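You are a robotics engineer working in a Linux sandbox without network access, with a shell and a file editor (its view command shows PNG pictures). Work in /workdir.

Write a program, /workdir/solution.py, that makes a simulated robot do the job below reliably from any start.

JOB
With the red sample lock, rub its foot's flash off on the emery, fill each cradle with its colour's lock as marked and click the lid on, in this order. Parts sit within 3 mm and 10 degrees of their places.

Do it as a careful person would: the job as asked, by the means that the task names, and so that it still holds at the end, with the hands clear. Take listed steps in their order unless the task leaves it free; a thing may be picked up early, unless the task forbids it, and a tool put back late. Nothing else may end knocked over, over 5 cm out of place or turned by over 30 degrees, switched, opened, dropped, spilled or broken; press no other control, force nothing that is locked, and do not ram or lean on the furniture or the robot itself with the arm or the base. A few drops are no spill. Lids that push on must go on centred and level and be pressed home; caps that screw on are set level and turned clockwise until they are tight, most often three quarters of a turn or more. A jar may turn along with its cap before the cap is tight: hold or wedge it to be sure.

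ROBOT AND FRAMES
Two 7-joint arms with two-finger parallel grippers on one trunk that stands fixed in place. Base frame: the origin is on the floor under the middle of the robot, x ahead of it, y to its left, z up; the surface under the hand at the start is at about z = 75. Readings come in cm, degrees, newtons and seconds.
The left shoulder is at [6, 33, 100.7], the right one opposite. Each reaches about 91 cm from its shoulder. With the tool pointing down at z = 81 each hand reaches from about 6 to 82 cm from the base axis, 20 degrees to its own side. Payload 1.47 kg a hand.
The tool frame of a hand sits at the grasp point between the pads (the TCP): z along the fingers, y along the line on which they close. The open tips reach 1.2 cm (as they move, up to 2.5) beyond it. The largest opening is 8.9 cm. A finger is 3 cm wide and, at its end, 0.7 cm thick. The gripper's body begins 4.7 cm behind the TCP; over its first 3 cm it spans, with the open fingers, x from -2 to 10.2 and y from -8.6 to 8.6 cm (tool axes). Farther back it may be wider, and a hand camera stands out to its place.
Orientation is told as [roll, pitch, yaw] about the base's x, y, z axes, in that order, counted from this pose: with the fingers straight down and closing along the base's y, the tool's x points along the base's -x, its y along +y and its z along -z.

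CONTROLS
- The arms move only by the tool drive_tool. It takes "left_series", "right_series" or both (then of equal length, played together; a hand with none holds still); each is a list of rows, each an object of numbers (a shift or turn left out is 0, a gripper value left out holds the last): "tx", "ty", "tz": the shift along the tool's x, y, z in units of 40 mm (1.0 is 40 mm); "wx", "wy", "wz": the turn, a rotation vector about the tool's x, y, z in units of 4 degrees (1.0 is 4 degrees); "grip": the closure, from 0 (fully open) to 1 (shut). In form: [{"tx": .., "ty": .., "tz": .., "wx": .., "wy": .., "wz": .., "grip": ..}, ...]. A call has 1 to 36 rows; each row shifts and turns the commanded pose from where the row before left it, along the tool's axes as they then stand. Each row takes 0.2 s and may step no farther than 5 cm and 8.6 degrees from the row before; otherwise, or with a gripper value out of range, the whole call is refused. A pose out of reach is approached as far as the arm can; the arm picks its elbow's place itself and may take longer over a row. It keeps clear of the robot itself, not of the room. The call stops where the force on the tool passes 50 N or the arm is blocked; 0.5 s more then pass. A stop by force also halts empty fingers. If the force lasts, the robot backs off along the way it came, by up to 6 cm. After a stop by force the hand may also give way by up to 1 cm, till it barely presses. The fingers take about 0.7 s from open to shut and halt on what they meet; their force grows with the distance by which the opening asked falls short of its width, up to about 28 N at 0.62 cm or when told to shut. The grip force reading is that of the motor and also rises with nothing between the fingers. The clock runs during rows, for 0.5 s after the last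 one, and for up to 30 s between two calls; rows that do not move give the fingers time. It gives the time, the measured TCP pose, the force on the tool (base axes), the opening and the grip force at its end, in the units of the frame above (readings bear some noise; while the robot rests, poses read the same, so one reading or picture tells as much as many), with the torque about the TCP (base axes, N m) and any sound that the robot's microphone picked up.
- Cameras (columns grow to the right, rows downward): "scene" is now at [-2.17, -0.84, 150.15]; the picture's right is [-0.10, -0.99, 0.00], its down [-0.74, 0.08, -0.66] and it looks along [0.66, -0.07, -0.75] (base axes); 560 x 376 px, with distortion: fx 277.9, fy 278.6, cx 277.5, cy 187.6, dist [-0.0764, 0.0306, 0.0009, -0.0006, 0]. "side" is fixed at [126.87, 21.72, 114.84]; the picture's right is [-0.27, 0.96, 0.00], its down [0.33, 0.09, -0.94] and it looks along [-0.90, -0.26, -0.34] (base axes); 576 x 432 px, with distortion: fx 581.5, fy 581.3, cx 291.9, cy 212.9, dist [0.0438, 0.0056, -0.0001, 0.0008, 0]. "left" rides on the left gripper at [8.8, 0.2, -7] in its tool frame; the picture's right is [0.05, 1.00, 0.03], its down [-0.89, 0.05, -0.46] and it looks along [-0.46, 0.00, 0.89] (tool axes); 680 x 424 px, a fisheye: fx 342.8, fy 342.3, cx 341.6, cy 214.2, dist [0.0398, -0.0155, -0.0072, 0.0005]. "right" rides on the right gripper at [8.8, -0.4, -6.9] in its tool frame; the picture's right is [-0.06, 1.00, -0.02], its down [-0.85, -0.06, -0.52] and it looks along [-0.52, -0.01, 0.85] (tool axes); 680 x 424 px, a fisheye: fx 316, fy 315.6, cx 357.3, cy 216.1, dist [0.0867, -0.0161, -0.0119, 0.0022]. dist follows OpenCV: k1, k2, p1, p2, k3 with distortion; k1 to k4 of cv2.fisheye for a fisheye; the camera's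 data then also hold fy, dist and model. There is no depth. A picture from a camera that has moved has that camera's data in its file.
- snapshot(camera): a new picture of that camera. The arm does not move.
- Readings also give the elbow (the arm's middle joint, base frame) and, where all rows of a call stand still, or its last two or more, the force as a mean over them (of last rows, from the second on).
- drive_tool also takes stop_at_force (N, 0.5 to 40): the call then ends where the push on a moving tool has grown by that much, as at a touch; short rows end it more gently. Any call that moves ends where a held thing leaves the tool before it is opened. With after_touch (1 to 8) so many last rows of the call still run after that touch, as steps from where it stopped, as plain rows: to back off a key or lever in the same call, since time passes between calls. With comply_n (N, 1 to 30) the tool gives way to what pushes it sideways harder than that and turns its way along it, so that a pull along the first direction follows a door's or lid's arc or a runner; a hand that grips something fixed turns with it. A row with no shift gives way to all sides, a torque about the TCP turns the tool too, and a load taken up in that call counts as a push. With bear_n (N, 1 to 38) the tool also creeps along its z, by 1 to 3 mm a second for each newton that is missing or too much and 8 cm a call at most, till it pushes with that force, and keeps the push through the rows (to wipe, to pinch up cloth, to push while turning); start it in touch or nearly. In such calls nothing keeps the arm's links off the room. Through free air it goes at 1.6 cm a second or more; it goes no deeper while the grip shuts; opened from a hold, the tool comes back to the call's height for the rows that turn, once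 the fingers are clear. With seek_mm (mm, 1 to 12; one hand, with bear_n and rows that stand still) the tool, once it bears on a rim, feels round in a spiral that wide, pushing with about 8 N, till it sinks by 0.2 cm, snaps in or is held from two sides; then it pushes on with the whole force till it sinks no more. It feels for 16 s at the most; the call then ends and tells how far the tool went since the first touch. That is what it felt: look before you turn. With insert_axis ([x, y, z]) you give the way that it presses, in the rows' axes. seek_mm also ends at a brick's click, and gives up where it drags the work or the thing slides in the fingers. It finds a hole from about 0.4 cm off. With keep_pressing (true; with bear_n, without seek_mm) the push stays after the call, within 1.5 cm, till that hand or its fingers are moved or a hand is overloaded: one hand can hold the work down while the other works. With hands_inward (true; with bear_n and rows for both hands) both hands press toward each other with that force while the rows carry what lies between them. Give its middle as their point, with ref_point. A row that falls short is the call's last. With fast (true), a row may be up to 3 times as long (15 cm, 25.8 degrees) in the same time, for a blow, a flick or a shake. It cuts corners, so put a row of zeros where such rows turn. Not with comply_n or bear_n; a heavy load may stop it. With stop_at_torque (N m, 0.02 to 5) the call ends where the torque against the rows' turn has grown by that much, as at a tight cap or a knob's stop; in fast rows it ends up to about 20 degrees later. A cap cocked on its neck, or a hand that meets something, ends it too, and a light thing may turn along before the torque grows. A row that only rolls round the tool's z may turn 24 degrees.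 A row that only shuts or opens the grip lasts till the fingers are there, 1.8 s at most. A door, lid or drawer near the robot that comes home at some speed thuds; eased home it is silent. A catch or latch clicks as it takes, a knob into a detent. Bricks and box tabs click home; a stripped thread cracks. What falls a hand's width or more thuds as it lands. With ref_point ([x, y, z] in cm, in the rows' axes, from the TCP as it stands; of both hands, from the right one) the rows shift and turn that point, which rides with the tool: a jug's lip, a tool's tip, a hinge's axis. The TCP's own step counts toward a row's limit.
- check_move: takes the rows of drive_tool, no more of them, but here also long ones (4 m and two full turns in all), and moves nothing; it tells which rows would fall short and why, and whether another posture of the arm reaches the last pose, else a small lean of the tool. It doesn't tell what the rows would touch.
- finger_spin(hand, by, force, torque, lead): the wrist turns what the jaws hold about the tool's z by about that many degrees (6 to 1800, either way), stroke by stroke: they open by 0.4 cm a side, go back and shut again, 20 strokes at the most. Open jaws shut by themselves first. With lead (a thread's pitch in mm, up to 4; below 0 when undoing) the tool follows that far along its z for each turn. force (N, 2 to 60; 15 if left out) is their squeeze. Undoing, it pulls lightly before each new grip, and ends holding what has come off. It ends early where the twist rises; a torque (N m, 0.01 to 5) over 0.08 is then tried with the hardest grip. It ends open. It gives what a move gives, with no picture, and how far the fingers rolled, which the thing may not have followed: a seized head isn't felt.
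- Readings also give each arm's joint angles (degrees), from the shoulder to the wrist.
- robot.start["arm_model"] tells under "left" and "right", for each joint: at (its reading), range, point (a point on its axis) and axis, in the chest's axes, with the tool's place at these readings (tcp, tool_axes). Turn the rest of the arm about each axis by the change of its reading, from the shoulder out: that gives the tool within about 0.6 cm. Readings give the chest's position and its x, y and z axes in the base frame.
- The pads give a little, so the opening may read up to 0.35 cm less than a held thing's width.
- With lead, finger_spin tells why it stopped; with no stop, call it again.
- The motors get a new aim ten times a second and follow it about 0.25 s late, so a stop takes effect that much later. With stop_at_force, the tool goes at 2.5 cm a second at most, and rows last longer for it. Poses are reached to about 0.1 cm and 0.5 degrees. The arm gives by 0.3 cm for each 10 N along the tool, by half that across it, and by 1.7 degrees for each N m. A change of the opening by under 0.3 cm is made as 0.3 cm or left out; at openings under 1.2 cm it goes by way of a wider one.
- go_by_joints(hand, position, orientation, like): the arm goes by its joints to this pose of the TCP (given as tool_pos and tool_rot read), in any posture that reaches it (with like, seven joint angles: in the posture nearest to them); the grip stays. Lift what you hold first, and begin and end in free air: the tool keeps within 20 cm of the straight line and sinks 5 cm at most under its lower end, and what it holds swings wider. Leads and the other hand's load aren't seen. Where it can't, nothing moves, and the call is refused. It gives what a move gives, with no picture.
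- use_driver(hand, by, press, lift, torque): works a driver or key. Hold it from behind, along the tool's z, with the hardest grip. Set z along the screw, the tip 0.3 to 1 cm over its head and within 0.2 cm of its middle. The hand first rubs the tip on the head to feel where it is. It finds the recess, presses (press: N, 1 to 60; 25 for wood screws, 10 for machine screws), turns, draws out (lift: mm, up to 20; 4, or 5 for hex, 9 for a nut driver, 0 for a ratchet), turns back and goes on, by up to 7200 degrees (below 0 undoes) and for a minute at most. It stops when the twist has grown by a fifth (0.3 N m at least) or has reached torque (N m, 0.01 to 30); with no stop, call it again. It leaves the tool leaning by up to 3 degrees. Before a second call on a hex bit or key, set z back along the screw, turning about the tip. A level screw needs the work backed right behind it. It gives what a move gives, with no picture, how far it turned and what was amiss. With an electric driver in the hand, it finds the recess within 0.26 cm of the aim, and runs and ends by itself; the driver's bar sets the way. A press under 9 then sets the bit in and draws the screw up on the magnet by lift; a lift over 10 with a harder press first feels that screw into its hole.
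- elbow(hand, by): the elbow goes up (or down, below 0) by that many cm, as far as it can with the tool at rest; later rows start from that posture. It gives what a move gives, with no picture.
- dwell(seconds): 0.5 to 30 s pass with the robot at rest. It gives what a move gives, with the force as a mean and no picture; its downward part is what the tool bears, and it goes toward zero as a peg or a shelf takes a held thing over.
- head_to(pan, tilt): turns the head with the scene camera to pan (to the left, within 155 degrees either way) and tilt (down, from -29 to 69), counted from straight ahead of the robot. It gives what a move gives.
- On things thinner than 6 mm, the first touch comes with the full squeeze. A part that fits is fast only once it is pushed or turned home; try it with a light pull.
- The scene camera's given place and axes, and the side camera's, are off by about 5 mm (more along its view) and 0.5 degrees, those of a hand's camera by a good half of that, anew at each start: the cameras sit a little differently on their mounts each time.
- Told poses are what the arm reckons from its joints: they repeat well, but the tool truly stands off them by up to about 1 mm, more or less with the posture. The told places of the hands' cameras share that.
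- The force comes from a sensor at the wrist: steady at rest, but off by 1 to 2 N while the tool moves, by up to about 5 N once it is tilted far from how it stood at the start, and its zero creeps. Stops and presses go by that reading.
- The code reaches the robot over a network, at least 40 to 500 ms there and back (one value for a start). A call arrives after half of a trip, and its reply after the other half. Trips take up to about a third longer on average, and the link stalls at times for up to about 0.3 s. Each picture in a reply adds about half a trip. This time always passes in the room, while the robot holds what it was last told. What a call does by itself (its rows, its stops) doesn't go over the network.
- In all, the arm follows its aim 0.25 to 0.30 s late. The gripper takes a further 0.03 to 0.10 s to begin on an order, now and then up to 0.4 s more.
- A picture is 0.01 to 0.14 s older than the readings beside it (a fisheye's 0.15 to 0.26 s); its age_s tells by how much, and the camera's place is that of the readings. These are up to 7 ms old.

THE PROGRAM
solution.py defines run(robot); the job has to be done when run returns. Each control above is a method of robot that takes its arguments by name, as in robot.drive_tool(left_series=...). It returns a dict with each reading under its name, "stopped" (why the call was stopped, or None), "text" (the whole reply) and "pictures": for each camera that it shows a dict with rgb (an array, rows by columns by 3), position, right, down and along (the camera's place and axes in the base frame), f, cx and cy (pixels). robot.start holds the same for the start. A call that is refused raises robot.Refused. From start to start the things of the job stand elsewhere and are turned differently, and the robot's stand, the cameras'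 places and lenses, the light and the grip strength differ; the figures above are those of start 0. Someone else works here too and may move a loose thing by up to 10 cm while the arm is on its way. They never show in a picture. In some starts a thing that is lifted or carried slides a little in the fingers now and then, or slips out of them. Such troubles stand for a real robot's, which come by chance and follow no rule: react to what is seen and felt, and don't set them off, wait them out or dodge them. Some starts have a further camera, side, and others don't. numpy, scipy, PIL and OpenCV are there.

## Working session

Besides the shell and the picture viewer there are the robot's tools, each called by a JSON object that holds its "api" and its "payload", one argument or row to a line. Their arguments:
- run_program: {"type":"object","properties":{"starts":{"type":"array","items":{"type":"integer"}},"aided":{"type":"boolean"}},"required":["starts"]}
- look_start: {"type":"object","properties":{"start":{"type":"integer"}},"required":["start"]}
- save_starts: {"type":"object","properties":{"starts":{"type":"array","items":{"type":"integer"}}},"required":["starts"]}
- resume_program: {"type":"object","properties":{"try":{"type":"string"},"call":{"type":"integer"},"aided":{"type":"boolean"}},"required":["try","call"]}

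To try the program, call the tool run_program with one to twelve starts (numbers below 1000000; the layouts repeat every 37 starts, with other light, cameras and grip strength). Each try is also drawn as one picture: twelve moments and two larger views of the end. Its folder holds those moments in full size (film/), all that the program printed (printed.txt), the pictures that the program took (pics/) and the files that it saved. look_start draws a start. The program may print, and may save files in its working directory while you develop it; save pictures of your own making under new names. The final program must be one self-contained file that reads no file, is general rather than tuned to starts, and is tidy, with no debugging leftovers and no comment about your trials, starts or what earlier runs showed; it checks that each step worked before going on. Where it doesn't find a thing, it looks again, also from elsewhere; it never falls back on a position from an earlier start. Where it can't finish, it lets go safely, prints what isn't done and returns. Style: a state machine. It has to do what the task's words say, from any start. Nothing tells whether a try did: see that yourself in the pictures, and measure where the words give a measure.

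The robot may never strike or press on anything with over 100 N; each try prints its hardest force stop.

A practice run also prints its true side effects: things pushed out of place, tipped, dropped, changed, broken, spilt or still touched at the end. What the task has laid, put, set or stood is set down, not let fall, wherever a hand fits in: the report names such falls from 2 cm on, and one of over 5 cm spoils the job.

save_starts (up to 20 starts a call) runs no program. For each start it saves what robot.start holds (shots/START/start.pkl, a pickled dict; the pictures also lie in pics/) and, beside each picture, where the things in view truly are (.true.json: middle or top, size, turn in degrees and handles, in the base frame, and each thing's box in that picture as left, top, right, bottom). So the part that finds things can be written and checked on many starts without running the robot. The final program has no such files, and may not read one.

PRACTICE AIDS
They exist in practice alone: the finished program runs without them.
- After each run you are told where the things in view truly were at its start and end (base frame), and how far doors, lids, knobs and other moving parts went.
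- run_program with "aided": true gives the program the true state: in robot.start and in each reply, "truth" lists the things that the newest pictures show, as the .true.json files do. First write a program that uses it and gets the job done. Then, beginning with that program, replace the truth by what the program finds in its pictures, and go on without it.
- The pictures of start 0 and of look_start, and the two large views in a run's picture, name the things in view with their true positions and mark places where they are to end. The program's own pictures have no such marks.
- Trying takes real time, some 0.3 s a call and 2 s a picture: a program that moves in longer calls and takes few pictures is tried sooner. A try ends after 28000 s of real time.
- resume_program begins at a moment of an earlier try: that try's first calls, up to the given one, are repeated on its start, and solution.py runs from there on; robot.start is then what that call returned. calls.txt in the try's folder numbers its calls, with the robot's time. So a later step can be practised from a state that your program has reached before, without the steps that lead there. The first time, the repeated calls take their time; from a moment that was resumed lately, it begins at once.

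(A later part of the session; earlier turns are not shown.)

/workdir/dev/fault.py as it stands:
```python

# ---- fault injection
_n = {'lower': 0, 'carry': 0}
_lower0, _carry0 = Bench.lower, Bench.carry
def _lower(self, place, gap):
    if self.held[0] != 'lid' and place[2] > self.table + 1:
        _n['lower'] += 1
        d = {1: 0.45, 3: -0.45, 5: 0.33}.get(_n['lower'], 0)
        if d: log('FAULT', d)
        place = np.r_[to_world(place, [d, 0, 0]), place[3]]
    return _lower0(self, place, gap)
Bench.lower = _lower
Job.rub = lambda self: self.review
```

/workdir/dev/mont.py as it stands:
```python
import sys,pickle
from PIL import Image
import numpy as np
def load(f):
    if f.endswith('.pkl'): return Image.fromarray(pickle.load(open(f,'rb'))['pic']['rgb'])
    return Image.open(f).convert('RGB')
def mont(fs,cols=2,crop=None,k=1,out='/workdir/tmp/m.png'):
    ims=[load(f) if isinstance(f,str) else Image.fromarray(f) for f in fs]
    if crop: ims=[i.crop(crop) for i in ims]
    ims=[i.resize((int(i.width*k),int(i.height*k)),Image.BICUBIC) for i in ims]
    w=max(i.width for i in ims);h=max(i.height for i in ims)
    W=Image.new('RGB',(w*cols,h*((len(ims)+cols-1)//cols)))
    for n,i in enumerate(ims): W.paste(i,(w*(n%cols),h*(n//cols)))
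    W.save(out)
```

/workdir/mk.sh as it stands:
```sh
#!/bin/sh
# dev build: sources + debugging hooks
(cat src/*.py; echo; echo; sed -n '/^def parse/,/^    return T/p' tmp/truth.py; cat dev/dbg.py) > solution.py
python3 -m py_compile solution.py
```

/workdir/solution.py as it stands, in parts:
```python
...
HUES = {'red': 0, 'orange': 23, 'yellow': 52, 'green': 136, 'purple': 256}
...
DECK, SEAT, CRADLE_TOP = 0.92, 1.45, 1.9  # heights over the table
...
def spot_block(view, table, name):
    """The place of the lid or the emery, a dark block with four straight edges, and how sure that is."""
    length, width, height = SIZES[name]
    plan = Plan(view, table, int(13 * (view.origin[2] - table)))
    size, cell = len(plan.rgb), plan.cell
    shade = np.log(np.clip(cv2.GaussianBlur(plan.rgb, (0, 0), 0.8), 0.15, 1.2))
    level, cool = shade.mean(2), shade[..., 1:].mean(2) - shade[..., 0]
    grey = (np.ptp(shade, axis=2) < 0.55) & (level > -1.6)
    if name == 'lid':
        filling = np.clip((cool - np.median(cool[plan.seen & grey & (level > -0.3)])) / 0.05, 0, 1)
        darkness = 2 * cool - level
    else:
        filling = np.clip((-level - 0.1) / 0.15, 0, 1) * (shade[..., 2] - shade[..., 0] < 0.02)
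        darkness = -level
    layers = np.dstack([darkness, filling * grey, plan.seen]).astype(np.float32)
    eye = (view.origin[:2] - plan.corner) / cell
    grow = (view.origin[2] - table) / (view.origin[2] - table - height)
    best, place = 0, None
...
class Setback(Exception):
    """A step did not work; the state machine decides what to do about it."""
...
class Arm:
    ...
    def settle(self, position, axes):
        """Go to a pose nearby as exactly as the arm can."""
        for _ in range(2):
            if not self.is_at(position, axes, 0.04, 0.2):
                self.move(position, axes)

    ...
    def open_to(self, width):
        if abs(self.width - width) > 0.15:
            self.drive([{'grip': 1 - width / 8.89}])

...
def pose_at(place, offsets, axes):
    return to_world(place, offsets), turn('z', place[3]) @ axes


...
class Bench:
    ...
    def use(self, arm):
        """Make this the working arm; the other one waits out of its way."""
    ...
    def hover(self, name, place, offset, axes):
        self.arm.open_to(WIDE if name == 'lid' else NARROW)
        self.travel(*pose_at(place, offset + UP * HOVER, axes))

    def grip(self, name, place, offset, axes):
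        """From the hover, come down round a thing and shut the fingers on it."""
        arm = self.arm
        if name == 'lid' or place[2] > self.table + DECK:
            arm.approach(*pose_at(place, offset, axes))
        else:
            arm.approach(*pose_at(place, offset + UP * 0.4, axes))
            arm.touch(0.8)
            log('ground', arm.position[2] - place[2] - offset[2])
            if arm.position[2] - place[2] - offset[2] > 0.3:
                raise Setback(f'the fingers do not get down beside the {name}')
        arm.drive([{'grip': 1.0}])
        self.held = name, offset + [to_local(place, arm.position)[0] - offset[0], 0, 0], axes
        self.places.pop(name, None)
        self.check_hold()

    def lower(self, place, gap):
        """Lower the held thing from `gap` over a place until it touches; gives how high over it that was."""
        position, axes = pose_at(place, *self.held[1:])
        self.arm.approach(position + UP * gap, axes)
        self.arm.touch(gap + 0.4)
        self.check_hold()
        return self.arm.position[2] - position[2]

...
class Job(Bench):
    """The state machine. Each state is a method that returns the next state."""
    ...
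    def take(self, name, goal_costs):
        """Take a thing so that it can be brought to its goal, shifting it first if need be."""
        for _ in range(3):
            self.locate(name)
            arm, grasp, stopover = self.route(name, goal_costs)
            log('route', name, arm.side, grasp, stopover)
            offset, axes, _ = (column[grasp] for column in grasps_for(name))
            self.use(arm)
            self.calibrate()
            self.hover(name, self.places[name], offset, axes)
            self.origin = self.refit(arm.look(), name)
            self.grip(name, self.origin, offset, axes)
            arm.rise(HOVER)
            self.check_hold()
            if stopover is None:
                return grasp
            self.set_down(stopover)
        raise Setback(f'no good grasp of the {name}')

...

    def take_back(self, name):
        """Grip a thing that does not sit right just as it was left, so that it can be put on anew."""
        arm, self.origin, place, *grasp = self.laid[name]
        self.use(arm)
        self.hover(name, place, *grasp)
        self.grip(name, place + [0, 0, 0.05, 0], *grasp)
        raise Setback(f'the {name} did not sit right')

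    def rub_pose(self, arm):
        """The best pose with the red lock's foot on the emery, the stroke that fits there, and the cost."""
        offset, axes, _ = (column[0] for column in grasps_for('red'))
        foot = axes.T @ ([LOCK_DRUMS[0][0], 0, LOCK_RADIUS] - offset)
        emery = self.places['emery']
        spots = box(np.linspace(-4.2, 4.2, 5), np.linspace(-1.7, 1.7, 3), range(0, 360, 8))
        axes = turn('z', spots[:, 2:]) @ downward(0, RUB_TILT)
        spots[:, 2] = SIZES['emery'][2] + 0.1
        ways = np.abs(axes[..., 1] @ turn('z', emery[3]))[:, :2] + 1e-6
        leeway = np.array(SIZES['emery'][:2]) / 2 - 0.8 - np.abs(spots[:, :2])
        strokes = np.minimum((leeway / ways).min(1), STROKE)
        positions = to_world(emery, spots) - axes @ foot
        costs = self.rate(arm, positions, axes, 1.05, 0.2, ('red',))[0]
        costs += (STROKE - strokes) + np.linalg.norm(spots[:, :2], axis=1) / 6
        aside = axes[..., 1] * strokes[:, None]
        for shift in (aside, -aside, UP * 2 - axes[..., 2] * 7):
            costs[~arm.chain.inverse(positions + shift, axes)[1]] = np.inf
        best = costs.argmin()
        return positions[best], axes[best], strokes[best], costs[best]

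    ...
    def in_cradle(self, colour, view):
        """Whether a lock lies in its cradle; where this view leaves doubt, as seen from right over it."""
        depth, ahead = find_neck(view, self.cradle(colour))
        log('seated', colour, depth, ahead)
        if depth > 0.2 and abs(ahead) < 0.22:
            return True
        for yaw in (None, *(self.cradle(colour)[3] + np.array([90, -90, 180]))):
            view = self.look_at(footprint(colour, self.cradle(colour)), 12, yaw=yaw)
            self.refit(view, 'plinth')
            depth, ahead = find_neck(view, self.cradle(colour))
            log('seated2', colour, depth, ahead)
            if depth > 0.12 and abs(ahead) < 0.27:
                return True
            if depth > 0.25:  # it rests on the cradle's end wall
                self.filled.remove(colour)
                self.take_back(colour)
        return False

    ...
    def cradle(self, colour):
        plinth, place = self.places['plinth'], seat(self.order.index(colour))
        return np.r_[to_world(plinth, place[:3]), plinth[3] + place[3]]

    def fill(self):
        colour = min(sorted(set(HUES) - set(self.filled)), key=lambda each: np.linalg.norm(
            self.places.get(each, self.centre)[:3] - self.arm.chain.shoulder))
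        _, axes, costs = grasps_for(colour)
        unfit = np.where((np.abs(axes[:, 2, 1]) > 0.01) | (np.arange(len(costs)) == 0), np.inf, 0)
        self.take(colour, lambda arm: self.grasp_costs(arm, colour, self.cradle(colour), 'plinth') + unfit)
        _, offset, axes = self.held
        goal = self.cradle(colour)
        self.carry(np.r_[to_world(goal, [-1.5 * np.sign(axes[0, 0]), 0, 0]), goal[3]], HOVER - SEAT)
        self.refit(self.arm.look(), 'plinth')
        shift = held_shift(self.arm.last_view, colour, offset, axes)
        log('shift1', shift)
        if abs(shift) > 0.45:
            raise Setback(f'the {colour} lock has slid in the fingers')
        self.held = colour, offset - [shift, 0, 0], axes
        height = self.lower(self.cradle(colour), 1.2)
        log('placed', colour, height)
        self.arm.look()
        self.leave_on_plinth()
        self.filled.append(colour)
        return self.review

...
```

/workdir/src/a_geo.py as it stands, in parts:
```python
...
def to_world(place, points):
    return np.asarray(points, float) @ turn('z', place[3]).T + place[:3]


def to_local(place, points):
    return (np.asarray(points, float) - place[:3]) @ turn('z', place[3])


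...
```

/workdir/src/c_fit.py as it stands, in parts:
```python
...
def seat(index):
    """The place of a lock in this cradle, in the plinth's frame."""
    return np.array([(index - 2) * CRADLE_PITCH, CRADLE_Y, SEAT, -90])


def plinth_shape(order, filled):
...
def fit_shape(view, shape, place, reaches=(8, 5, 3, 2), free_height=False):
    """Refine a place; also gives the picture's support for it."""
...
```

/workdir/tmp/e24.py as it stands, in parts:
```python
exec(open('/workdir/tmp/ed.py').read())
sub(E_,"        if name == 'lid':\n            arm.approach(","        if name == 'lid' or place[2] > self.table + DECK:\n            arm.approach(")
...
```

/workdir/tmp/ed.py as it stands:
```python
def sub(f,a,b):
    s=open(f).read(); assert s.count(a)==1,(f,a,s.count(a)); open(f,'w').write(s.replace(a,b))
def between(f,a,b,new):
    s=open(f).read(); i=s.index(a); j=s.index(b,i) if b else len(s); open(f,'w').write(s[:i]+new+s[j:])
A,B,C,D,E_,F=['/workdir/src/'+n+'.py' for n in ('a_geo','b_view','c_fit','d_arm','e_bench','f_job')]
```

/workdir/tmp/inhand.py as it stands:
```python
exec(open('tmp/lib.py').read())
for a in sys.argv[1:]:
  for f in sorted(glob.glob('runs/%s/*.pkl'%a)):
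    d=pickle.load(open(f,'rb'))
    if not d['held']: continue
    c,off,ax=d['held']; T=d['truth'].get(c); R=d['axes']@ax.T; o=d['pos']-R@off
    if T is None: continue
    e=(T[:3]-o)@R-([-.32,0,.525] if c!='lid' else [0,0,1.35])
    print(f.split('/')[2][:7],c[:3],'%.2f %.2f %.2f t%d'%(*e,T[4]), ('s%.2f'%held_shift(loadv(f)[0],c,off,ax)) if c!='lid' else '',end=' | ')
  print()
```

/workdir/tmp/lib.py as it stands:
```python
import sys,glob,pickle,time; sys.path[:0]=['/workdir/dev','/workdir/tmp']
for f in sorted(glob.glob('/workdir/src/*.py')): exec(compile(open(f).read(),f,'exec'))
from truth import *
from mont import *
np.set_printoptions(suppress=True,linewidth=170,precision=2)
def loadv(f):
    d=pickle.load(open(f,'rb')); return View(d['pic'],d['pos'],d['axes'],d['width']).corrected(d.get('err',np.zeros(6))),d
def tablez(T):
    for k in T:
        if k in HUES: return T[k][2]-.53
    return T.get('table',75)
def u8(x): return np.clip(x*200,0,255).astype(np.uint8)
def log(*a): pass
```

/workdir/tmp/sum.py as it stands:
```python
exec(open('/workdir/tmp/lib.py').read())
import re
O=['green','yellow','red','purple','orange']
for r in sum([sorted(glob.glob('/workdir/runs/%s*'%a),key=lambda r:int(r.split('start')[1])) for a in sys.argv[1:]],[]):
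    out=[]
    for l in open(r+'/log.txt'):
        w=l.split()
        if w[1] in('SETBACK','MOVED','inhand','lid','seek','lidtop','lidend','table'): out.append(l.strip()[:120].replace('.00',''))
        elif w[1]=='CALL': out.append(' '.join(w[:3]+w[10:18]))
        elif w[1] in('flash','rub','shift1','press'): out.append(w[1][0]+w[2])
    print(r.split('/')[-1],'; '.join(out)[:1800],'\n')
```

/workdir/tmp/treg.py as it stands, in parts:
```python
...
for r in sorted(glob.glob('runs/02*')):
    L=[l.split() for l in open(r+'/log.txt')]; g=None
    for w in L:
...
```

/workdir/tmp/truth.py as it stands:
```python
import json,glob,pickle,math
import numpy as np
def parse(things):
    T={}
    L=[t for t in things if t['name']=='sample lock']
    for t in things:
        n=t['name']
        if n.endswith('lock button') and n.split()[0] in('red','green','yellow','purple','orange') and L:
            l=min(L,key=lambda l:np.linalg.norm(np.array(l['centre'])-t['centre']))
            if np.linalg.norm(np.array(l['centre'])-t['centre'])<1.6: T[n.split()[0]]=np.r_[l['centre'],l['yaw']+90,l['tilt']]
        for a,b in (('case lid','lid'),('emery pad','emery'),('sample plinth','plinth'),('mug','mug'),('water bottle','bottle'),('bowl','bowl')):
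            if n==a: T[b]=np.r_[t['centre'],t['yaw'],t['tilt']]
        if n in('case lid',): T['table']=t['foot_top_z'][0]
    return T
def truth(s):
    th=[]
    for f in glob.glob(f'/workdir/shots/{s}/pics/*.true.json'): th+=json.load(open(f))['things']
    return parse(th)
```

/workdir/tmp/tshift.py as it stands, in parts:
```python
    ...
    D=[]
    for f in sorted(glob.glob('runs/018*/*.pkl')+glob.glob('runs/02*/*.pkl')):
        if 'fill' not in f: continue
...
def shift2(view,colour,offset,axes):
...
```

View /workdir/tmp/m.png

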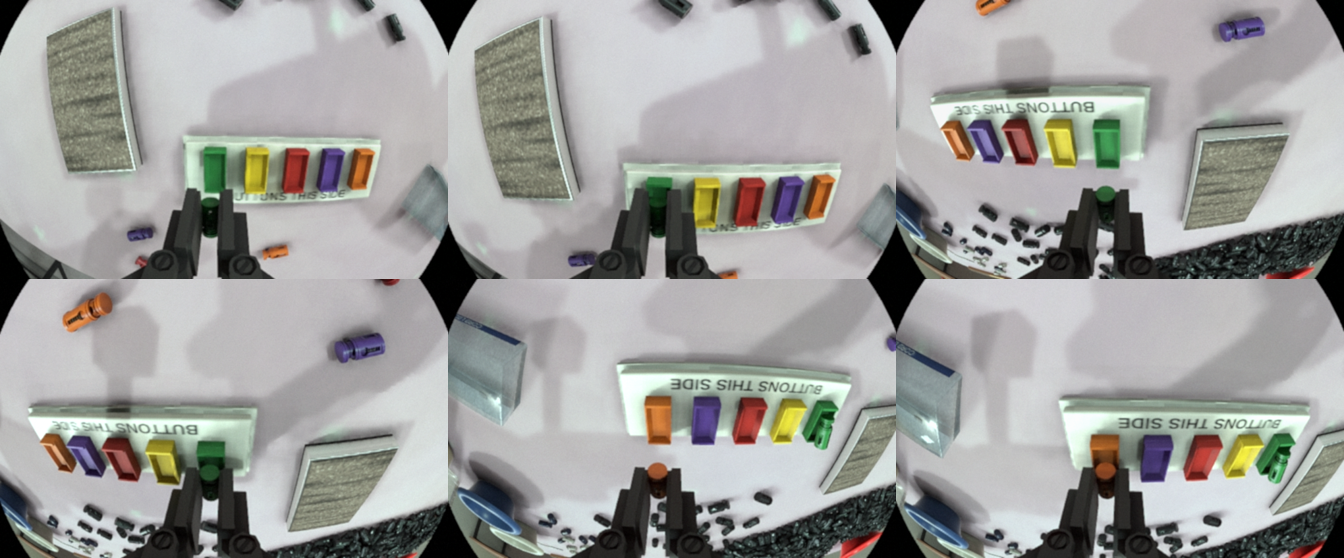

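```bash
cd /workdir && cat > tmp/drift.py <<'EOF'
exec(open('/workdir/tmp/lib.py').read())
O=['green','yellow','red','purple','orange']
R=[]
for r in sorted(sum([glob.glob('/workdir/runs/%s*'%a) for a in sys.argv[1:]],[])):
    fault=0; out=[]
    for w in [l.split() for l in open(r+'/log.txt')]:
        if w[1]=='FAULT': fault=float(w[2])
        if w[1]=='placed':
            d=pickle.load(open(glob.glob(r+'/%03d_*'%(int(w[0][1:])+1))[0],'rb'))
            c,off,ax=d['held']; Rm=d['axes']@ax.T; o=d['pos']-Rm@off; p=d['places']['plinth']; T=d['truth']
            pl=np.r_[to_world(p,seat(O.index(c))[:3]),p[3]-90]
            dr=to_local(pl,o)-[fault,0,0]
            err=-(to_local(T['plinth'][:4],T[c][:3])[1]-.92)-fault if c in T and 'plinth' in T else np.nan
            R.append((*dr,err)); fault=0
            out.append('%.2f,%.2f h%.2f e%.2f'%R[-1])
    print(r[14:],' | '.join(out))
R=np.array(R); R=R[~np.isnan(R[:,3])]
print(np.sqrt((R**2).mean(0)),'err-drift',(R[:,3]-R[:,0]).std())
EOF
python3 tmp/drift.py 020 021 022
```

```text
020_start0 0.00,-0.01 h0.31 e0.10 | 0.09,-0.00 h0.31 e0.20 | 0.04,-0.02 h0.32 e0.04 | 0.05,-0.00 h0.32 e0.11 | 0.05,0.09 h0.30 e0.02
020_start1 0.06,-0.05 h0.49 e0.07 | -0.02,0.03 h0.48 e0.04 | -0.10,-0.01 h0.30 e-0.03 | 0.06,-0.02 h0.48 e0.04 | -0.02,-0.03 h0.49 e0.02
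020_start5 0.06,0.02 h0.28 e0.11 | -0.01,0.05 h0.43 e0.03 | -0.07,0.04 h0.30 e-0.08 | -0.04,0.05 h0.45 e0.03 | 0.05,0.12 h0.44 e0.11
020_start6 -0.09,0.04 h0.30 e-0.22 | -0.12,0.04 h0.29 e-0.17 | 0.08,-0.01 h0.43 e0.24 | -0.02,-0.06 h0.45 e0.17 | 0.03,-0.00 h0.46 e0.22
020_start7 0.00,0.02 h0.28 e0.03 | 0.03,-0.02 h0.44 e0.04 | -0.05,-0.04 h0.45 e-0.09 | -0.02,-0.04 h0.43 e0.07 | 0.01,0.02 h0.43 e0.02
020_start8 
021_start10 -0.10,0.01 h0.30 e-0.13 | 0.05,0.00 h0.28 e0.12 | -0.11,-0.03 h0.29 e-0.08 | 0.05,-0.05 h0.47 e0.02 | -0.04,0.05 h0.29 e-0.13
021_start11 
021_start12 0.05,-0.06 h0.37 e0.51 | -0.10,0.07 h0.29 e0.15 | -0.06,-0.09 h0.25 e-0.08 | -0.04,-0.06 h0.24 e-0.02 | -0.07,0.07 h0.27 e0.05
021_start13 
021_start14 0.01,0.00 h0.65 e-0.24 | -0.03,-0.04 h0.45 e0.10 | 0.03,-0.03 h0.63 e-0.16 | 0.06,0.00 h0.47 e-0.25 | -0.06,-0.00 h0.45 e0.08
021_start2 0.00,-0.05 h0.27 e0.09 | 0.04,0.12 h0.27 e0.03 | -0.00,0.01 h0.27 e0.08 | -0.06,0.02 h0.27 e-0.07 | 0.15,-0.03 h0.27 e0.14
021_start3 -0.08,0.06 h0.27 e-0.08 | -0.12,-0.00 h0.29 e-0.07 | -0.08,0.05 h0.29 e-0.06 | -0.07,0.05 h0.44 e-0.04 | -0.03,0.06 h0.43 e-0.03
021_start4 -0.03,-0.01 h0.47 e-0.07 | -0.05,0.04 h0.44 e-0.13 | 0.00,-0.06 h0.46 e0.13 | -0.07,0.05 h0.45 e0.01 | 0.02,-0.02 h0.46 e-0.07
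021_start8 -0.06,0.02 h0.28 e-0.11 | 0.01,0.09 h0.30 e0.13 | 0.00,0.03 h0.31 e-0.04 | 0.01,-0.02 h0.47 e-0.04 | -0.02,-0.05 h0.28 e-0.03
021_start9 0.06,-0.04 h0.47 e0.17 | -0.05,-0.08 h0.29 e-0.01 | 0.04,-0.00 h0.46 e0.14 | -0.04,-0.02 h0.29 e0.01 | -0.02,-0.01 h0.32 e0.06
022_start15 -0.05,-0.01 h0.45 e-0.15 | 0.04,0.03 h0.27 e0.11 | -0.13,0.06 h0.41 e-0.21 | 0.09,0.06 h0.29 e-0.01 | -0.12,0.01 h0.25 e-0.17 | -0.01,-0.01 h0.46 e0.13 | 0.02,0.00 h0.29 e0.07
022_start16 -0.01,-0.02 h0.40 e0.07 | -0.05,-0.01 h0.21 e-0.08 | 0.02,0.01 h0.44 e0.08 | 0.06,0.10 h0.24 e0.03 | 0.00,-0.05 h0.40 e-0.06 | -0.08,-0.08 h0.19 e-0.13 | 0.00,-0.02 h0.45 e0.01 | 0.03,-0.05 h0.37 e-0.04
022_start19 -0.09,-0.02 h0.46 e-0.01 | -0.12,0.03 h0.60 e-0.34 | 0.02,-0.02 h0.69 e-0.09
[0.06 0.05 0.39 0.13] err-drift 0.10630728851057074
```

```bash
cd /workdir && cat > tmp/treg.py <<'EOF'
exec(open('tmp/tshift.py').read().split('E=[]')[0])
O=['green','yellow','red','purple','orange']
R=[]
for r in sorted(glob.glob('runs/02*')):
    L=[l.split() for l in open(r+'/log.txt')]; g=None; fault=0
    for w in L:
        if w[1]=='FAULT': fault=float(w[2])
        if w[1]=='ground': g=float(w[2])
        if w[1]=='shift1': sh=float(w[2]); n=int(w[0][1:])
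        if w[1]=='placed':
            v,d=loadv(glob.glob(r+'/%03d_*'%n)[0]); v2,d2=loadv(glob.glob(r+'/%03d_*'%(n+1))[0])
            c,off,ax=d['held']; T=d2['truth']
            if c not in T or 'plinth' not in T: continue
            err=-(to_local(T['plinth'][:4],T[c][:3])[1]-.92)
            q,_=fit_shape(v,plinth_shape(O,d['filled']),d2['places']['plinth'],free_height=True)
            pl=np.r_[to_world(q,seat(O.index(c))[:3]),q[3]-90]
            nominal=to_local(pl,d2['pos']-d2['axes']@ax.T@off)[0]
            need=err-nominal
            b=shift2(v,c,off,ax); s=np.sign(ax[0,0])
            R.append((need*s,b[0]*s,g,-ax[2,0],s,float(w[3])))
            print(r[5:],c[:3],np.array(R[-1])) if abs(need)>.14 or abs(b[0])>.18 else 0
R=np.array(R)
print(len(R),'need',R[:,0].mean(),R[:,0].std())
for cols in ([1],[1,2],[1,2,3,4]):
    X=np.c_[R[:,cols],np.ones(len(R))]; k=np.linalg.lstsq(X,R[:,0],rcond=None)[0]; res=X@k-R[:,0]; print(cols,k,res.std(),np.abs(res).max())
for g,c in ((.5,.06),(.5,.1),(.6,.08),(.4,.1)):
    res=np.clip(g*R[:,1],-c,c)-R[:,0]; print(g,c,np.sqrt((res**2).mean()),np.abs(res).max())
EOF
python3 tmp/treg.py
```

```text
020_start6 red [0.09 0.22 0.04 0.21 1.   0.3 ]
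020_start6 yel [-0.18 -0.08  0.02 -0.   -1.    0.43]
020_start6 ora [-0.21 -0.06  0.03 -0.   -1.    0.46]
021_start14 red [ 0.06  0.18  0.19 -0.    1.    0.64]
021_start14 gre [0.14 0.34 0.19 0.37 1.   0.46]
021_start2 ora [0.18 0.32 0.01 0.21 1.   0.27]
021_start4 pur [ 0.15  0.1   0.04 -0.   -1.    0.45]
022_start15 gre [0.04 0.22 0.06 0.37 1.   0.29]
022_start19 gre [-0.35 -0.22 -0.05  0.21  1.    0.6 ]
022_start19 ora [ 0.01  0.2  -0.05  0.21  1.    0.69]
83 need 0.01112515688242451 0.0868480716334376
[1] [ 0.62 -0.02] 0.06381120223985905 0.19653222602100887
[1, 2] [ 0.6   0.09 -0.02] 0.06370438672775096 0.1940083258566353
[1, 2, 3, 4] [ 0.66  0.06  0.04 -0.02 -0.03] 0.06133869216552201 0.16949145814042854
0.5 0.06 0.06928681907883392 0.29078536161722784
0.5 0.1 0.06684863893454397 0.25078536161722786
0.6 0.08 0.06738731959648409 0.2707853616172278
0.4 0.1 0.06805370325425561 0.2627853616172281
```

```bash
cd /workdir && cat > tmp/e25.py <<'EOF'
exec(open('/workdir/tmp/ed.py').read())
sub(E_,"        if name == 'lid' or place[2] > self.table + DECK:\n","        if name == 'lid':\n")
between(F,"    def take_back(self","    def rub_pose",'''    def take_back(self, name):
        """Grip a thing that does not sit right as it was left, so that it can be put on anew."""
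        arm, self.origin, place, *grasp = self.laid[name]
        self.use(arm)
        self.hover(name, place, *grasp)
        if name in HUES:  # so narrow, the fingertips land on the cradle's walls
            place = self.cradle(name) + [0, 0, 0.35, 0]
            arm.open_to(1.35)
        self.grip(name, place, *grasp)
        self.filled = [colour for colour in self.filled if colour != name]
        raise Setback(f'the {name} did not sit right')

''')
sub(F,"                self.filled.remove(colour)\n                self.take_back(colour)","                self.take_back(colour)")
sub(F,"abs(ahead) < 0.27","abs(ahead) < 0.22")
sub(F,'''        height = self.lower(self.cradle(colour), 1.2)
''','''        goal = self.cradle(colour)
        height = self.lower(goal, 1.2)
        self.arm.settle(*pose_at(goal + [0, 0, height + 0.1, 0], *self.held[1:]))
''')
sub(D,"        for _ in range(2):\n            if not self.is_at","        for _ in range(3):\n            if not self.is_at")
EOF
python3 tmp/e25.py; ./mk.sh; cat dev/fault.py >> solution.py
```

```text
(no output)
```

{"api": "run_program", "payload": {
  "starts": [19,17,20],
  "aided": true
}}

```text
start 19: the program ran to its end; ended at 418 s after 255 calls; force stops 0; side effects: none; picture: runs/023_start19/film.png
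truly, at the start (base frame, cm): sample lock middle [65.4, 3.5, 74.6], turned -76.0 degrees; sample lock middle [55.4, -3.4, 74.6], turned -146.0 degrees; sample lock middle [58.4, -1.4, 74.6], turned 146.0 degrees; sample lock middle [69.3, 1.2, 74.6], turned 165.0 degrees; sample lock middle [60.6, -8.5, 74.6], turned -22.0 degrees; case lid middle [49.5, -27.5, 75.4], turned -156.0 degrees; yellow lock button middle [57.8, -2.4, 74.6], slid to -0.0 (shut 0.0, open 0.4); green lock button middle [56.1, -4.3, 74.6], slid to -0.0 (shut 0.0, open 0.4); red lock button middle [66.5, 3.8, 74.6], slid to -0.0 (shut 0.0, open 0.4); orange lock button middle [61.0, -7.4, 74.6], slid to -0.0 (shut 0.0, open 0.4); purple lock button middle [69.0, 0.1, 74.6], slid to -0.0 (shut 0.0, open 0.4); sample plinth middle [67.3, -13.1, 75.0], turned -125.0 degrees; mug middle [48.1, -49.0, 78.5], turned -169.0 degrees; cord lock button middle [71.4, -27.4, 74.6], slid to -0.0 (shut 0.0, open 0.4); lid middle [52.8, -60.0, 95.1], turned 76.0 degrees; cord lock middle [72.5, -27.5, 74.6], turned -6.0 degrees
truly, at the end (base frame, cm): sample lock middle [68.5, -13.7, 76.0], turned 54.0 degrees; sample lock middle [71.7, -9.1, 76.0], turned 55.0 degrees; sample lock middle [70.1, -11.4, 76.0], turned 48.0 degrees; sample lock middle [66.8, -16.0, 76.0], turned 55.0 degrees; sample lock middle [65.1, -18.3, 76.0], turned 53.0 degrees; case lid middle [67.7, -13.1, 75.7], turned 54.0 degrees; lid middle [52.8, -60.0, 95.1], turned 76.0 degrees; mug middle [48.1, -49.0, 78.5], turned -169.0 degrees; water bottle middle [52.8, -60.0, 84.7], turned 76.0 degrees; bowl middle [62.5, -49.4, 76.3], turned 44.0 degrees
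truly, parts that move: yellow lock button slides from 0 (shut) to 4 (open) mm: -0 at the start, -0 to -0 on the way, -0 at the end; green lock button slides from 0 (shut) to 4 (open) mm: -0 at the start, -0 to -0 on the way, -0 at the end; red lock button slides from 0 (shut) to 4 (open) mm: -0 at the start, -0 to -0 on the way, -0 at the end; orange lock button slides from 0 (shut) to 4 (open) mm: -0 at the start, -0 to -0 on the way, -0 at the end; purple lock button slides from 0 (shut) to 4 (open) mm: -0 at the start, -0 to -0 on the way, -0 at the end; cord lock button slides from 0 (shut) to 4 (open) mm: -0 at the start, -0 to -0 on the way, -0 at the end

start 17: the program ran to its end; ended at 521 s after 261 calls; force stops 0; side effects: none; picture: runs/023_start17/film.png
truly, at the start (base frame, cm): sample lock middle [37.3, 58.3, 74.7], turned -30.0 degrees; sample lock middle [45.3, 31.1, 74.7], turned -77.0 degrees; sample lock middle [32.9, 34.3, 74.7], turned 178.0 degrees; sample lock middle [39.2, 52.0, 74.7], turned -121.0 degrees; sample lock middle [51.3, 32.1, 74.7], turned 43.0 degrees; case lid middle [55.0, 19.4, 75.5], turned -103.0 degrees; purple lock button middle [40.2, 51.4, 74.7], slid to -0.0 (shut 0.0, open 0.4); sample plinth middle [47.9, 44.1, 75.1], turned -48.0 degrees; red lock button middle [37.9, 59.3, 74.7], slid to -0.0 (shut 0.0, open 0.4); lid middle [72.1, 1.1, 95.2], turned 106.0 degrees; mug middle [59.1, 3.1, 78.6], turned -104.0 degrees; yellow lock button middle [32.9, 33.2, 74.7], slid to -0.0 (shut 0.0, open 0.4); green lock button middle [46.4, 31.4, 74.7], slid to -0.0 (shut 0.0, open 0.4); emery pad middle [53.4, 60.6, 74.9], turned -99.0 degrees; orange lock button middle [50.6, 32.9, 74.7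], slid to -0.0 (shut 0.0, open 0.4); springless cord lock middle [61.0, 51.4, 74.7], turned 63.0 degrees
truly, at the end (base frame, cm): sample lock middle [48.8, 44.7, 76.1], turned 132.0 degrees; sample lock middle [45.0, 49.0, 76.1], turned 132.0 degrees; sample lock middle [46.8, 47.1, 76.1], turned 132.0 degrees; sample lock middle [50.7, 42.7, 76.1], turned 132.0 degrees; sample lock middle [52.6, 40.8, 76.1], turned 134.0 degrees; case lid middle [48.1, 44.2, 75.8], turned 132.0 degrees; green lock button middle [44.1, 48.3, 76.1], slid to -0.0 (shut 0.0, open 0.4); yellow lock button middle [46.0, 46.3, 76.1], slid to -0.0 (shut 0.0, open 0.4); red lock button middle [47.9, 44.0, 76.1], slid to -0.0 (shut 0.0, open 0.4); purple lock button middle [49.9, 41.9, 76.1], slid to -0.0 (shut 0.0, open 0.4); sample plinth middle [48.1, 44.2, 75.1], turned -48.0 degrees; orange lock button middle [51.8, 40.0, 76.1], slid to -0.0 (shut 0.0, open 0.4); emery pad middle [53.4, 60.6, 74.9], turned -99.0 degrees
truly, parts that move: purple lock button slides from 0 (shut) to 4 (open) mm: -0 at the start, -0 to -0 on the way, -0 at the end; red lock button slides from 0 (shut) to 4 (open) mm: -0 at the start, -0 to -0 on the way, -0 at the end; yellow lock button slides from 0 (shut) to 4 (open) mm: -0 at the start, -0 to -0 on the way, -0 at the end; green lock button slides from 0 (shut) to 4 (open) mm: -0 at the start, -0 to -0 on the way, -0 at the end; orange lock button slides from 0 (shut) to 4 (open) mm: -0 at the start, -0 to -0 on the way, -0 at the end; cord lock button slides from 0 (shut) to 4 (open) mm: -0 at the start, -0 to -0 on the way, -0 at the end

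start 20: the program ran to its end; ended at 436 s after 259 calls; force stops 0; side effects: none; picture: runs/023_start20/film.png
truly, at the start (base frame, cm): sample lock middle [64.9, 16.4, 76.2], turned -79.0 degrees; sample lock middle [63.2, 3.5, 76.2], turned -102.0 degrees; sample lock middle [50.4, -0.1, 76.2], turned 176.0 degrees; sample lock middle [60.7, 14.1, 76.2], turned -144.0 degrees; sample lock middle [57.2, 4.5, 76.2], turned -35.0 degrees; case lid middle [50.5, -16.4, 77.0], turned -23.0 degrees; yellow lock button middle [50.3, -1.2, 76.2], slid to -0.0 (shut 0.0, open 0.4); purple lock button middle [61.4, 13.2, 76.2], slid to -0.0 (shut 0.0, open 0.4); red lock button middle [66.0, 16.6, 76.2], slid to -0.0 (shut 0.0, open 0.4); orange lock button middle [57.8, 5.5, 76.2], slid to -0.0 (shut 0.0, open 0.4); green lock button middle [64.3, 3.2, 76.2], slid to -0.0 (shut 0.0, open 0.4); mug middle [50.0, -36.9, 80.5], turned -161.0 degrees; sample plinth middle [70.7, 2.2, 76.6], turned -84.0 degrees; bowl middle [68.2, -29.6, 77.8], turned -5.0 degrees; cord lock button middle [77.2, -12.8, 76.2], slid to -0.0 (shut 0.0, open 0.4); emery pad middle [81.9, 20.6, 76.3], turned -176.0 degrees
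truly, at the end (base frame, cm): sample lock middle [71.5, 2.0, 77.6], turned 97.0 degrees; sample lock middle [70.8, 7.4, 77.6], turned 97.0 degrees; sample lock middle [71.1, 4.7, 77.6], turned 97.0 degrees; sample lock middle [71.9, -0.9, 77.6], turned 97.0 degrees; sample lock middle [72.2, -3.7, 77.6], turned 97.0 degrees; case lid middle [70.5, 1.8, 77.3], turned -83.0 degrees; lid middle [62.9, -46.2, 96.6], turned 70.0 degrees; mug middle [50.0, -36.9, 80.5], turned -161.0 degrees; water bottle middle [62.9, -46.2, 86.3], turned 70.0 degrees
truly, parts that move: yellow lock button slides from 0 (shut) to 4 (open) mm: -0 at the start, -0 to -0 on the way, -0 at the end; purple lock button slides from 0 (shut) to 4 (open) mm: -0 at the start, -0 to -0 on the way, -0 at the end; red lock button slides from 0 (shut) to 4 (open) mm: -0 at the start, -0 to -0 on the way, -0 at the end; orange lock button slides from 0 (shut) to 4 (open) mm: -0 at the start, -0 to -0 on the way, -0 at the end; green lock button slides from 0 (shut) to 4 (open) mm: -0 at the start, -0 to -0 on the way, -0 at the end; cord lock button slides from 0 (shut) to 4 (open) mm: -0 at the start, -0 to -0 on the way, -0 at the end
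```

```bash
cd /workdir && python3 tmp/sum.py 023 | cut -c1-700; python3 tmp/drift.py 023; python3 tmp/inhand.py 023_start19; python3 - <<'EOF'
exec(open('/workdir/tmp/lib.py').read())
for f in sorted(glob.glob('/workdir/runs/023_start19/*.pkl')):
    d=pickle.load(open(f,'rb'))
    if 'yellow' in d['filled'] or (d['held'] and d['held'][0]=='yellow'): print(f.split('/')[-1][:12],d['truth'].get('yellow'),d['truth'].get('plinth'))
EOF
cat > dev/fault.py <<'EOF'

# ---- fault injection
_n = {'lower': 0}
_shift0 = held_shift
def held_shift(*a):
    _n['lower'] += 1
    d = {1: 0.4, 3: -0.4, 5: 0.33, 7: -0.3}.get(_n['lower'], 0)
    if d: log('FAULT', d)
    return float(np.clip(_shift0(*a) - d, -0.44, 0.44))
Job.rub = lambda self: self.review
EOF
./mk.sh; cat dev/fault.py >> solution.py
```

```text
023_start17 #10 table 74.17 -0.02; s-0.06; s0.01; s0.07; s-0.01; s0.01; #41 inhand [0.04 0.01 0] 0.08 0.47; #41 lid 0.17; #41 lidtop 0.16; p10; p16; #41 CALL snap; p24 

023_start19 #7 table 74.10 -0.16; s0.13; s0.02; s0.02; s0.08; s0.10; #43 inhand [-0.03 0.02 -0.30] -0.08 0.52; #43 lid 0.11; #43 lidtop 0.11; p10; p16; #43 CALL snap; p24 

023_start20 #14 table 75.68 -0.10; s-0.05; s0.06; s0.02; s0.04; s-0.01; #43 inhand [0.05 0.02 0] -0.75 0.74; #43 lid 0.47; #43 seek [-0.12 0.32 0.10]; #43 lidtop 0.09; p10; p16; #43 CALL snap; p24 

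023_start17 -0.48,0.03 h0.51 e-0.44 | 0.06,-0.04 h0.55 e-0.00 | 0.42,-0.07 h0.66 e0.32 | -0.06,0.07 h0.39 e-0.00 | -0.36,0.01 h0.60 e-0.27
023_start19 -0.39,-0.08 h0.53 e-0.47 | -0.02,-0.01 h0.57 e-0.11 | 0.42,-0.00 h0.63 e0.43 | -0.05,-0.07 h0.38 e0.06 | -0.33,0.02 h0.36 e-0.19
023_start20 -0.43,0.01 h0.43 e-0.32 | 0.05,-0.04 h0.48 e0.11 | 0.48,-0.10 h0.45 e0.64 | -0.05,-0.04 h0.45 e-0.10 | -0.31,0.05 h0.51 e-0.40
[0.32 0.05 0.51 0.32] err-drift 0.09036469983574512
013_fil gre -0.04 -0.03 -0.34 t88 s0.13 | 014_fil gre -0.14 0.04 -0.34 t88 s0.26 | 018_fil ora -0.02 -0.09 -0.02 t90 s0.02 | 019_fil ora -0.04 -0.03 0.04 t90 s0.00 | 024_fil yel 0.08 -0.10 0.02 t91 s0.02 | 025_fil yel 0.00 -0.05 0.07 t91 s0.00 | 030_fil red 0.04 -0.08 -0.08 t88 s0.08 | 031_fil red 0.04 -0.03 -0.12 t88 s0.66 | 037_fil pur 0.14 -0.08 -0.03 t90 s0.10 | 038_fil pur 0.13 -0.05 0.04 t87 s-0.76 | 043_cov lid -0.09 -0.03 -0.23 t0  | 
024_fill-<mo [ 68.5 -10.4  78.6 144.   91. ] [  67.4  -13.1   75.  -126.     0. ]
025_fill-<mo [ 69.8 -11.4  76.7 144.   91. ] [  67.4  -13.1   75.  -126.     0. ]
026_locate-r [ 69.8 -11.4  76.  138.   90. ] [  67.4  -13.1   75.  -126.     0. ]
027_in_cradl [ 69.8 -11.4  76.  138.   90. ] [  67.4  -13.1   75.  -126.     0. ]
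028_locate-t [ 69.8 -11.4  76.  138.   90. ] [  67.4  -13.1   75.  -126.     0. ]
029_take-fil [ 69.8 -11.4  76.  138.   90. ] [  67.4  -13.1   75.  -126.     0. ]
030_fill-<mo [ 69.8 -11.4  76.  138.   90. ] [  67.4  -13.1   75.  -126.     0. ]
031_fill-<mo [ 69.9 -11.5  76.  138.   90. ] [  67.5  -13.2   75.  -126.     0. ]
032_locate-r [ 69.9 -11.5  76.  138.   90. ] [  67.5  -13.2   75.  -126.     0. ]
033_in_cradl [ 69.9 -11.5  76.  138.   90. ] [  67.5  -13.2   75.  -126.     0. ]
034_in_cradl [ 69.9 -11.5  76.  138.   90. ] [  67.5  -13.2   75.  -126.     0. ]
035_locate-t [ 69.9 -11.5  76.  138.   90. ] [  67.5  -13.2   75.  -126.     0. ]
036_take-fil [ 69.9 -11.5  76.  138.   90. ] [  67.5  -13.2   75.  -126.     0. ]
037_fill-<mo [ 69.9 -11.5  76.  138.   90. ] [  67.5  -13.2   75.  -126.     0. ]
038_fill-<mo [ 69.9 -11.5  76.  138.   90. ] [  67.5  -13.2   75.  -126.     0. ]
039_locate-r [ 69.9 -11.5  76.  138.   90. ] [  67.5  -13.2   75.  -126.     0. ]
040_in_cradl [ 69.9 -11.5  76.  138.   90. ] [  67.5  -13.2   75.  -126.     0. ]
041_locate-t [ 69.9 -11.5  76.  138.   90. ] [  67.5  -13.2   75.  -126.     0. ]
042_take-cov [ 69.9 -11.5  76.  138.   90. ] [  67.5  -13.2   75.  -126.     0. ]
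043_cover-<m [ 69.9 -11.5  76.  138.   90. ] [  67.5  -13.2   75.  -126.     0. ]
```

{"api": "run_program", "payload": {
  "starts": [19,21,23],
  "aided": true
}}

```text
start 19: the program ran to its end; ended at 677 s after 417 calls; force stops 0; side effects: none; picture: runs/024_start19/film.png
truly, at the start (base frame, cm): sample lock middle [65.4, 3.5, 74.6], turned -76.0 degrees; sample lock middle [55.4, -3.4, 74.6], turned -146.0 degrees; sample lock middle [58.4, -1.4, 74.6], turned 146.0 degrees; sample lock middle [69.3, 1.2, 74.6], turned 165.0 degrees; sample lock middle [60.6, -8.5, 74.6], turned -22.0 degrees; case lid middle [49.5, -27.5, 75.4], turned -156.0 degrees; yellow lock button middle [57.8, -2.4, 74.6], slid to -0.0 (shut 0.0, open 0.4); green lock button middle [56.1, -4.3, 74.6], slid to -0.0 (shut 0.0, open 0.4); red lock button middle [66.5, 3.8, 74.6], slid to -0.0 (shut 0.0, open 0.4); orange lock button middle [61.0, -7.4, 74.6], slid to -0.0 (shut 0.0, open 0.4); purple lock button middle [69.0, 0.1, 74.6], slid to -0.0 (shut 0.0, open 0.4); sample plinth middle [67.3, -13.1, 75.0], turned -125.0 degrees; mug middle [48.1, -49.0, 78.5], turned -169.0 degrees; cord lock button middle [71.4, -27.4, 74.6], slid to -0.0 (shut 0.0, open 0.4); lid middle [52.8, -60.0, 95.1], turned 76.0 degrees; cord lock middle [72.5, -27.5, 74.6], turned -6.0 degrees
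truly, at the end (base frame, cm): sample lock middle [68.5, -13.7, 76.0], turned 56.0 degrees; sample lock middle [71.7, -8.9, 76.0], turned 56.0 degrees; sample lock middle [70.1, -11.4, 76.0], turned 56.0 degrees; sample lock middle [66.9, -16.1, 76.0], turned 55.0 degrees; sample lock middle [65.5, -18.2, 76.0], turned 56.0 degrees; case lid middle [67.8, -13.1, 75.7], turned 56.0 degrees; lid middle [52.8, -60.0, 95.1], turned 76.0 degrees; mug middle [48.1, -49.0, 78.5], turned -169.0 degrees; water bottle middle [52.8, -60.0, 84.7], turned 76.0 degrees; bowl middle [62.5, -49.4, 76.3], turned 44.0 degrees
truly, parts that move: yellow lock button slides from 0 (shut) to 4 (open) mm: -0 at the start, -0 to -0 on the way, -0 at the end; green lock button slides from 0 (shut) to 4 (open) mm: -0 at the start, -0 to -0 on the way, -0 at the end; red lock button slides from 0 (shut) to 4 (open) mm: -0 at the start, -0 to -0 on the way, -0 at the end; orange lock button slides from 0 (shut) to 4 (open) mm: -0 at the start, -0 to -0 on the way, -0 at the end; purple lock button slides from 0 (shut) to 4 (open) mm: -0 at the start, -0 to -0 on the way, -0 at the end; cord lock button slides from 0 (shut) to 4 (open) mm: -0 at the start, -0 to -0 on the way, -0 at the end
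review: the yellow did not sit right
review: the red did not sit right

start 21: the program ran to its end; ended at 413 s after 240 calls; force stops 0; side effects: case is still touched; picture: runs/024_start21/film.png
truly, at the start (base frame, cm): sample lock middle [31.0, 38.8, 75.9], turned -26.0 degrees; sample lock middle [36.4, 40.0, 75.9], turned -40.0 degrees; sample lock middle [40.3, 23.4, 75.9], turned -172.0 degrees; sample lock middle [34.5, 43.5, 75.9], turned -80.0 degrees; sample lock middle [33.2, 32.2, 75.9], turned 11.0 degrees; case lid middle [45.7, 11.1, 76.7], turned -23.0 degrees; mug middle [60.1, 0.0, 80.2], turned -105.0 degrees; lid middle [72.0, -4.4, 96.4], turned 111.0 degrees; purple lock button middle [35.6, 43.7, 75.9], slid to -0.0 (shut 0.0, open 0.4); green lock button middle [37.1, 40.9, 75.9], slid to -0.0 (shut 0.0, open 0.4); emery pad middle [50.9, 52.0, 76.1], turned -135.0 degrees; sample plinth middle [45.3, 38.4, 76.3], turned -89.0 degrees; yellow lock button middle [40.5, 22.3, 75.9], slid to -0.0 (shut 0.0, open 0.4); red lock button middle [31.5, 39.8, 75.9], slid to -0.0 (shut 0.0, open 0.4); water bottle middle [72.0, -4.4, 86.0], turned 111.0 degrees; bowl middle [69.1, 10.6, 77.5], turned 112.0 degrees
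truly, at the end (base frame, cm): sample lock middle [38.7, 33.3, 77.4], turned 11.0 degrees; sample lock middle [36.4, 40.0, 75.9], turned -40.0 degrees; sample lock middle [40.3, 23.4, 75.9], turned -172.0 degrees; sample lock middle [34.5, 43.5, 75.9], turned -80.0 degrees; sample lock middle [33.3, 32.0, 77.6], turned 11.0 degrees; case lid middle [45.7, 11.1, 76.7], turned -23.0 degrees; orange lock button middle [33.1, 33.0, 77.4], slid to -0.0 (shut 0.0, open 0.4); red lock button middle [38.4, 34.4, 77.4], slid to -0.0 (shut 0.0, open 0.4); sample plinth middle [38.5, 34.2, 76.4], turned -169.0 degrees; green lock button middle [37.1, 40.9, 75.9], slid to -0.0 (shut 0.0, open 0.4); yellow lock button middle [40.5, 22.3, 75.9], slid to -0.0 (shut 0.0, open 0.4); purple lock button middle [35.6, 43.7, 75.9], slid to -0.0 (shut 0.0, open 0.4); emery pad middle [50.9, 52.0, 76.1], turned -135.0 degrees; cord lock button middle [60.5, 31.5, 75.9], slid to -0.0 (shut 0.0, open 0.4); springless cord lock middle [57.8, 45.3, 75.9], turned 67.0 degrees; cord lock middle [61.3, 32.2, 75.9], turned 43.0 degrees
truly, parts that move: purple lock button slides from 0 (shut) to 4 (open) mm: -0 at the start, -0 to -0 on the way, -0 at the end; green lock button slides from 0 (shut) to 4 (open) mm: -0 at the start, -0 to -0 on the way, -0 at the end; yellow lock button slides from 0 (shut) to 4 (open) mm: -0 at the start, -0 to -0 on the way, -0 at the end; red lock button slides from 0 (shut) to 4 (open) mm: -0 at the start, -0 to -0 on the way, -0 at the end; orange lock button slides from 0 (shut) to 4 (open) mm: -0 at the start, -0 to -0 on the way, -0 at the end; cord lock button slides from 0 (shut) to 4 (open) mm: -0 at the start, -0 to -0 on the way, -0 at the end
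review: the red did not sit right
review: the orange did not sit right
recover: something is in the way
recover: something is in the way
recover: something is in the way
recover: something is in the way
recover: something is in the way
Not done: rubbing the red lock's flash off, filling the orange cradle, filling the yellow cradle, filling the green cradle, filling the purple cradle, clicking the lid on
finish: something is in the way

start 23: the program ran to its end; ended at 588 s after 358 calls; force stops 0; side effects: none; picture: runs/024_start23/film.png
truly, at the start (base frame, cm): sample lock middle [72.5, 23.4, 74.8], turned -46.0 degrees; sample lock middle [57.4, -3.0, 74.8], turned -92.0 degrees; sample lock middle [59.6, 12.5, 74.8], turned 160.0 degrees; sample lock middle [74.2, 15.4, 74.8], turned -132.0 degrees; sample lock middle [64.1, 9.8, 74.8], turned -16.0 degrees; case lid middle [55.2, -15.0, 75.6], turned -71.0 degrees; green lock button middle [58.5, -3.0, 74.8], slid to -0.0 (shut 0.0, open 0.4); mug middle [50.1, -32.6, 78.9], turned -175.0 degrees; yellow lock button middle [59.2, 11.5, 74.8], slid to -0.0 (shut 0.0, open 0.4); orange lock button middle [64.4, 10.9, 74.8], slid to -0.0 (shut 0.0, open 0.4); lid middle [61.7, -44.6, 95.2], turned 67.0 degrees; bowl middle [65.8, -33.8, 76.6], turned 18.0 degrees; sample plinth middle [72.2, 3.5, 75.2], turned -109.0 degrees; cord lock button middle [77.3, -11.9, 74.8], slid to -0.0 (shut 0.0, open 0.4); cord lock middle [78.4, -11.9, 74.8], turned -2.0 degrees; water bottle middle [61.7, -44.6, 84.9], turned 67.0 degrees
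truly, at the end (base frame, cm): sample lock middle [73.1, 3.2, 76.2], turned 71.0 degrees; sample lock middle [74.9, 8.6, 76.2], turned 71.0 degrees; sample lock middle [73.9, 5.9, 76.2], turned 71.0 degrees; sample lock middle [72.1, 0.6, 76.2], turned 72.0 degrees; sample lock middle [71.2, -2.1, 76.2], turned 71.0 degrees; case lid middle [72.1, 3.5, 75.9], turned 71.0 degrees; lid middle [61.7, -44.6, 95.2], turned 67.0 degrees; mug middle [50.1, -32.6, 78.9], turned -175.0 degrees; water bottle middle [61.7, -44.6, 84.9], turned 67.0 degrees
truly, parts that move: green lock button slides from 0 (shut) to 4 (open) mm: -0 at the start, -0 to -0 on the way, -0 at the end; yellow lock button slides from 0 (shut) to 4 (open) mm: -0 at the start, -0 to -0 on the way, -0 at the end; orange lock button slides from 0 (shut) to 4 (open) mm: -0 at the start, -0 to -0 on the way, -0 at the end; cord lock button slides from 0 (shut) to 4 (open) mm: -0 at the start, -0 to -0 on the way, -0 at the end; purple lock button slides from 0 (shut) to 4 (open) mm: -0 at the start, -0 to -0 on the way, -0 at the end; red lock button slides from 0 (shut) to 4 (open) mm: -0 at the start, -0 to -0 on the way, -0 at the end
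review: the yellow did not sit right
```

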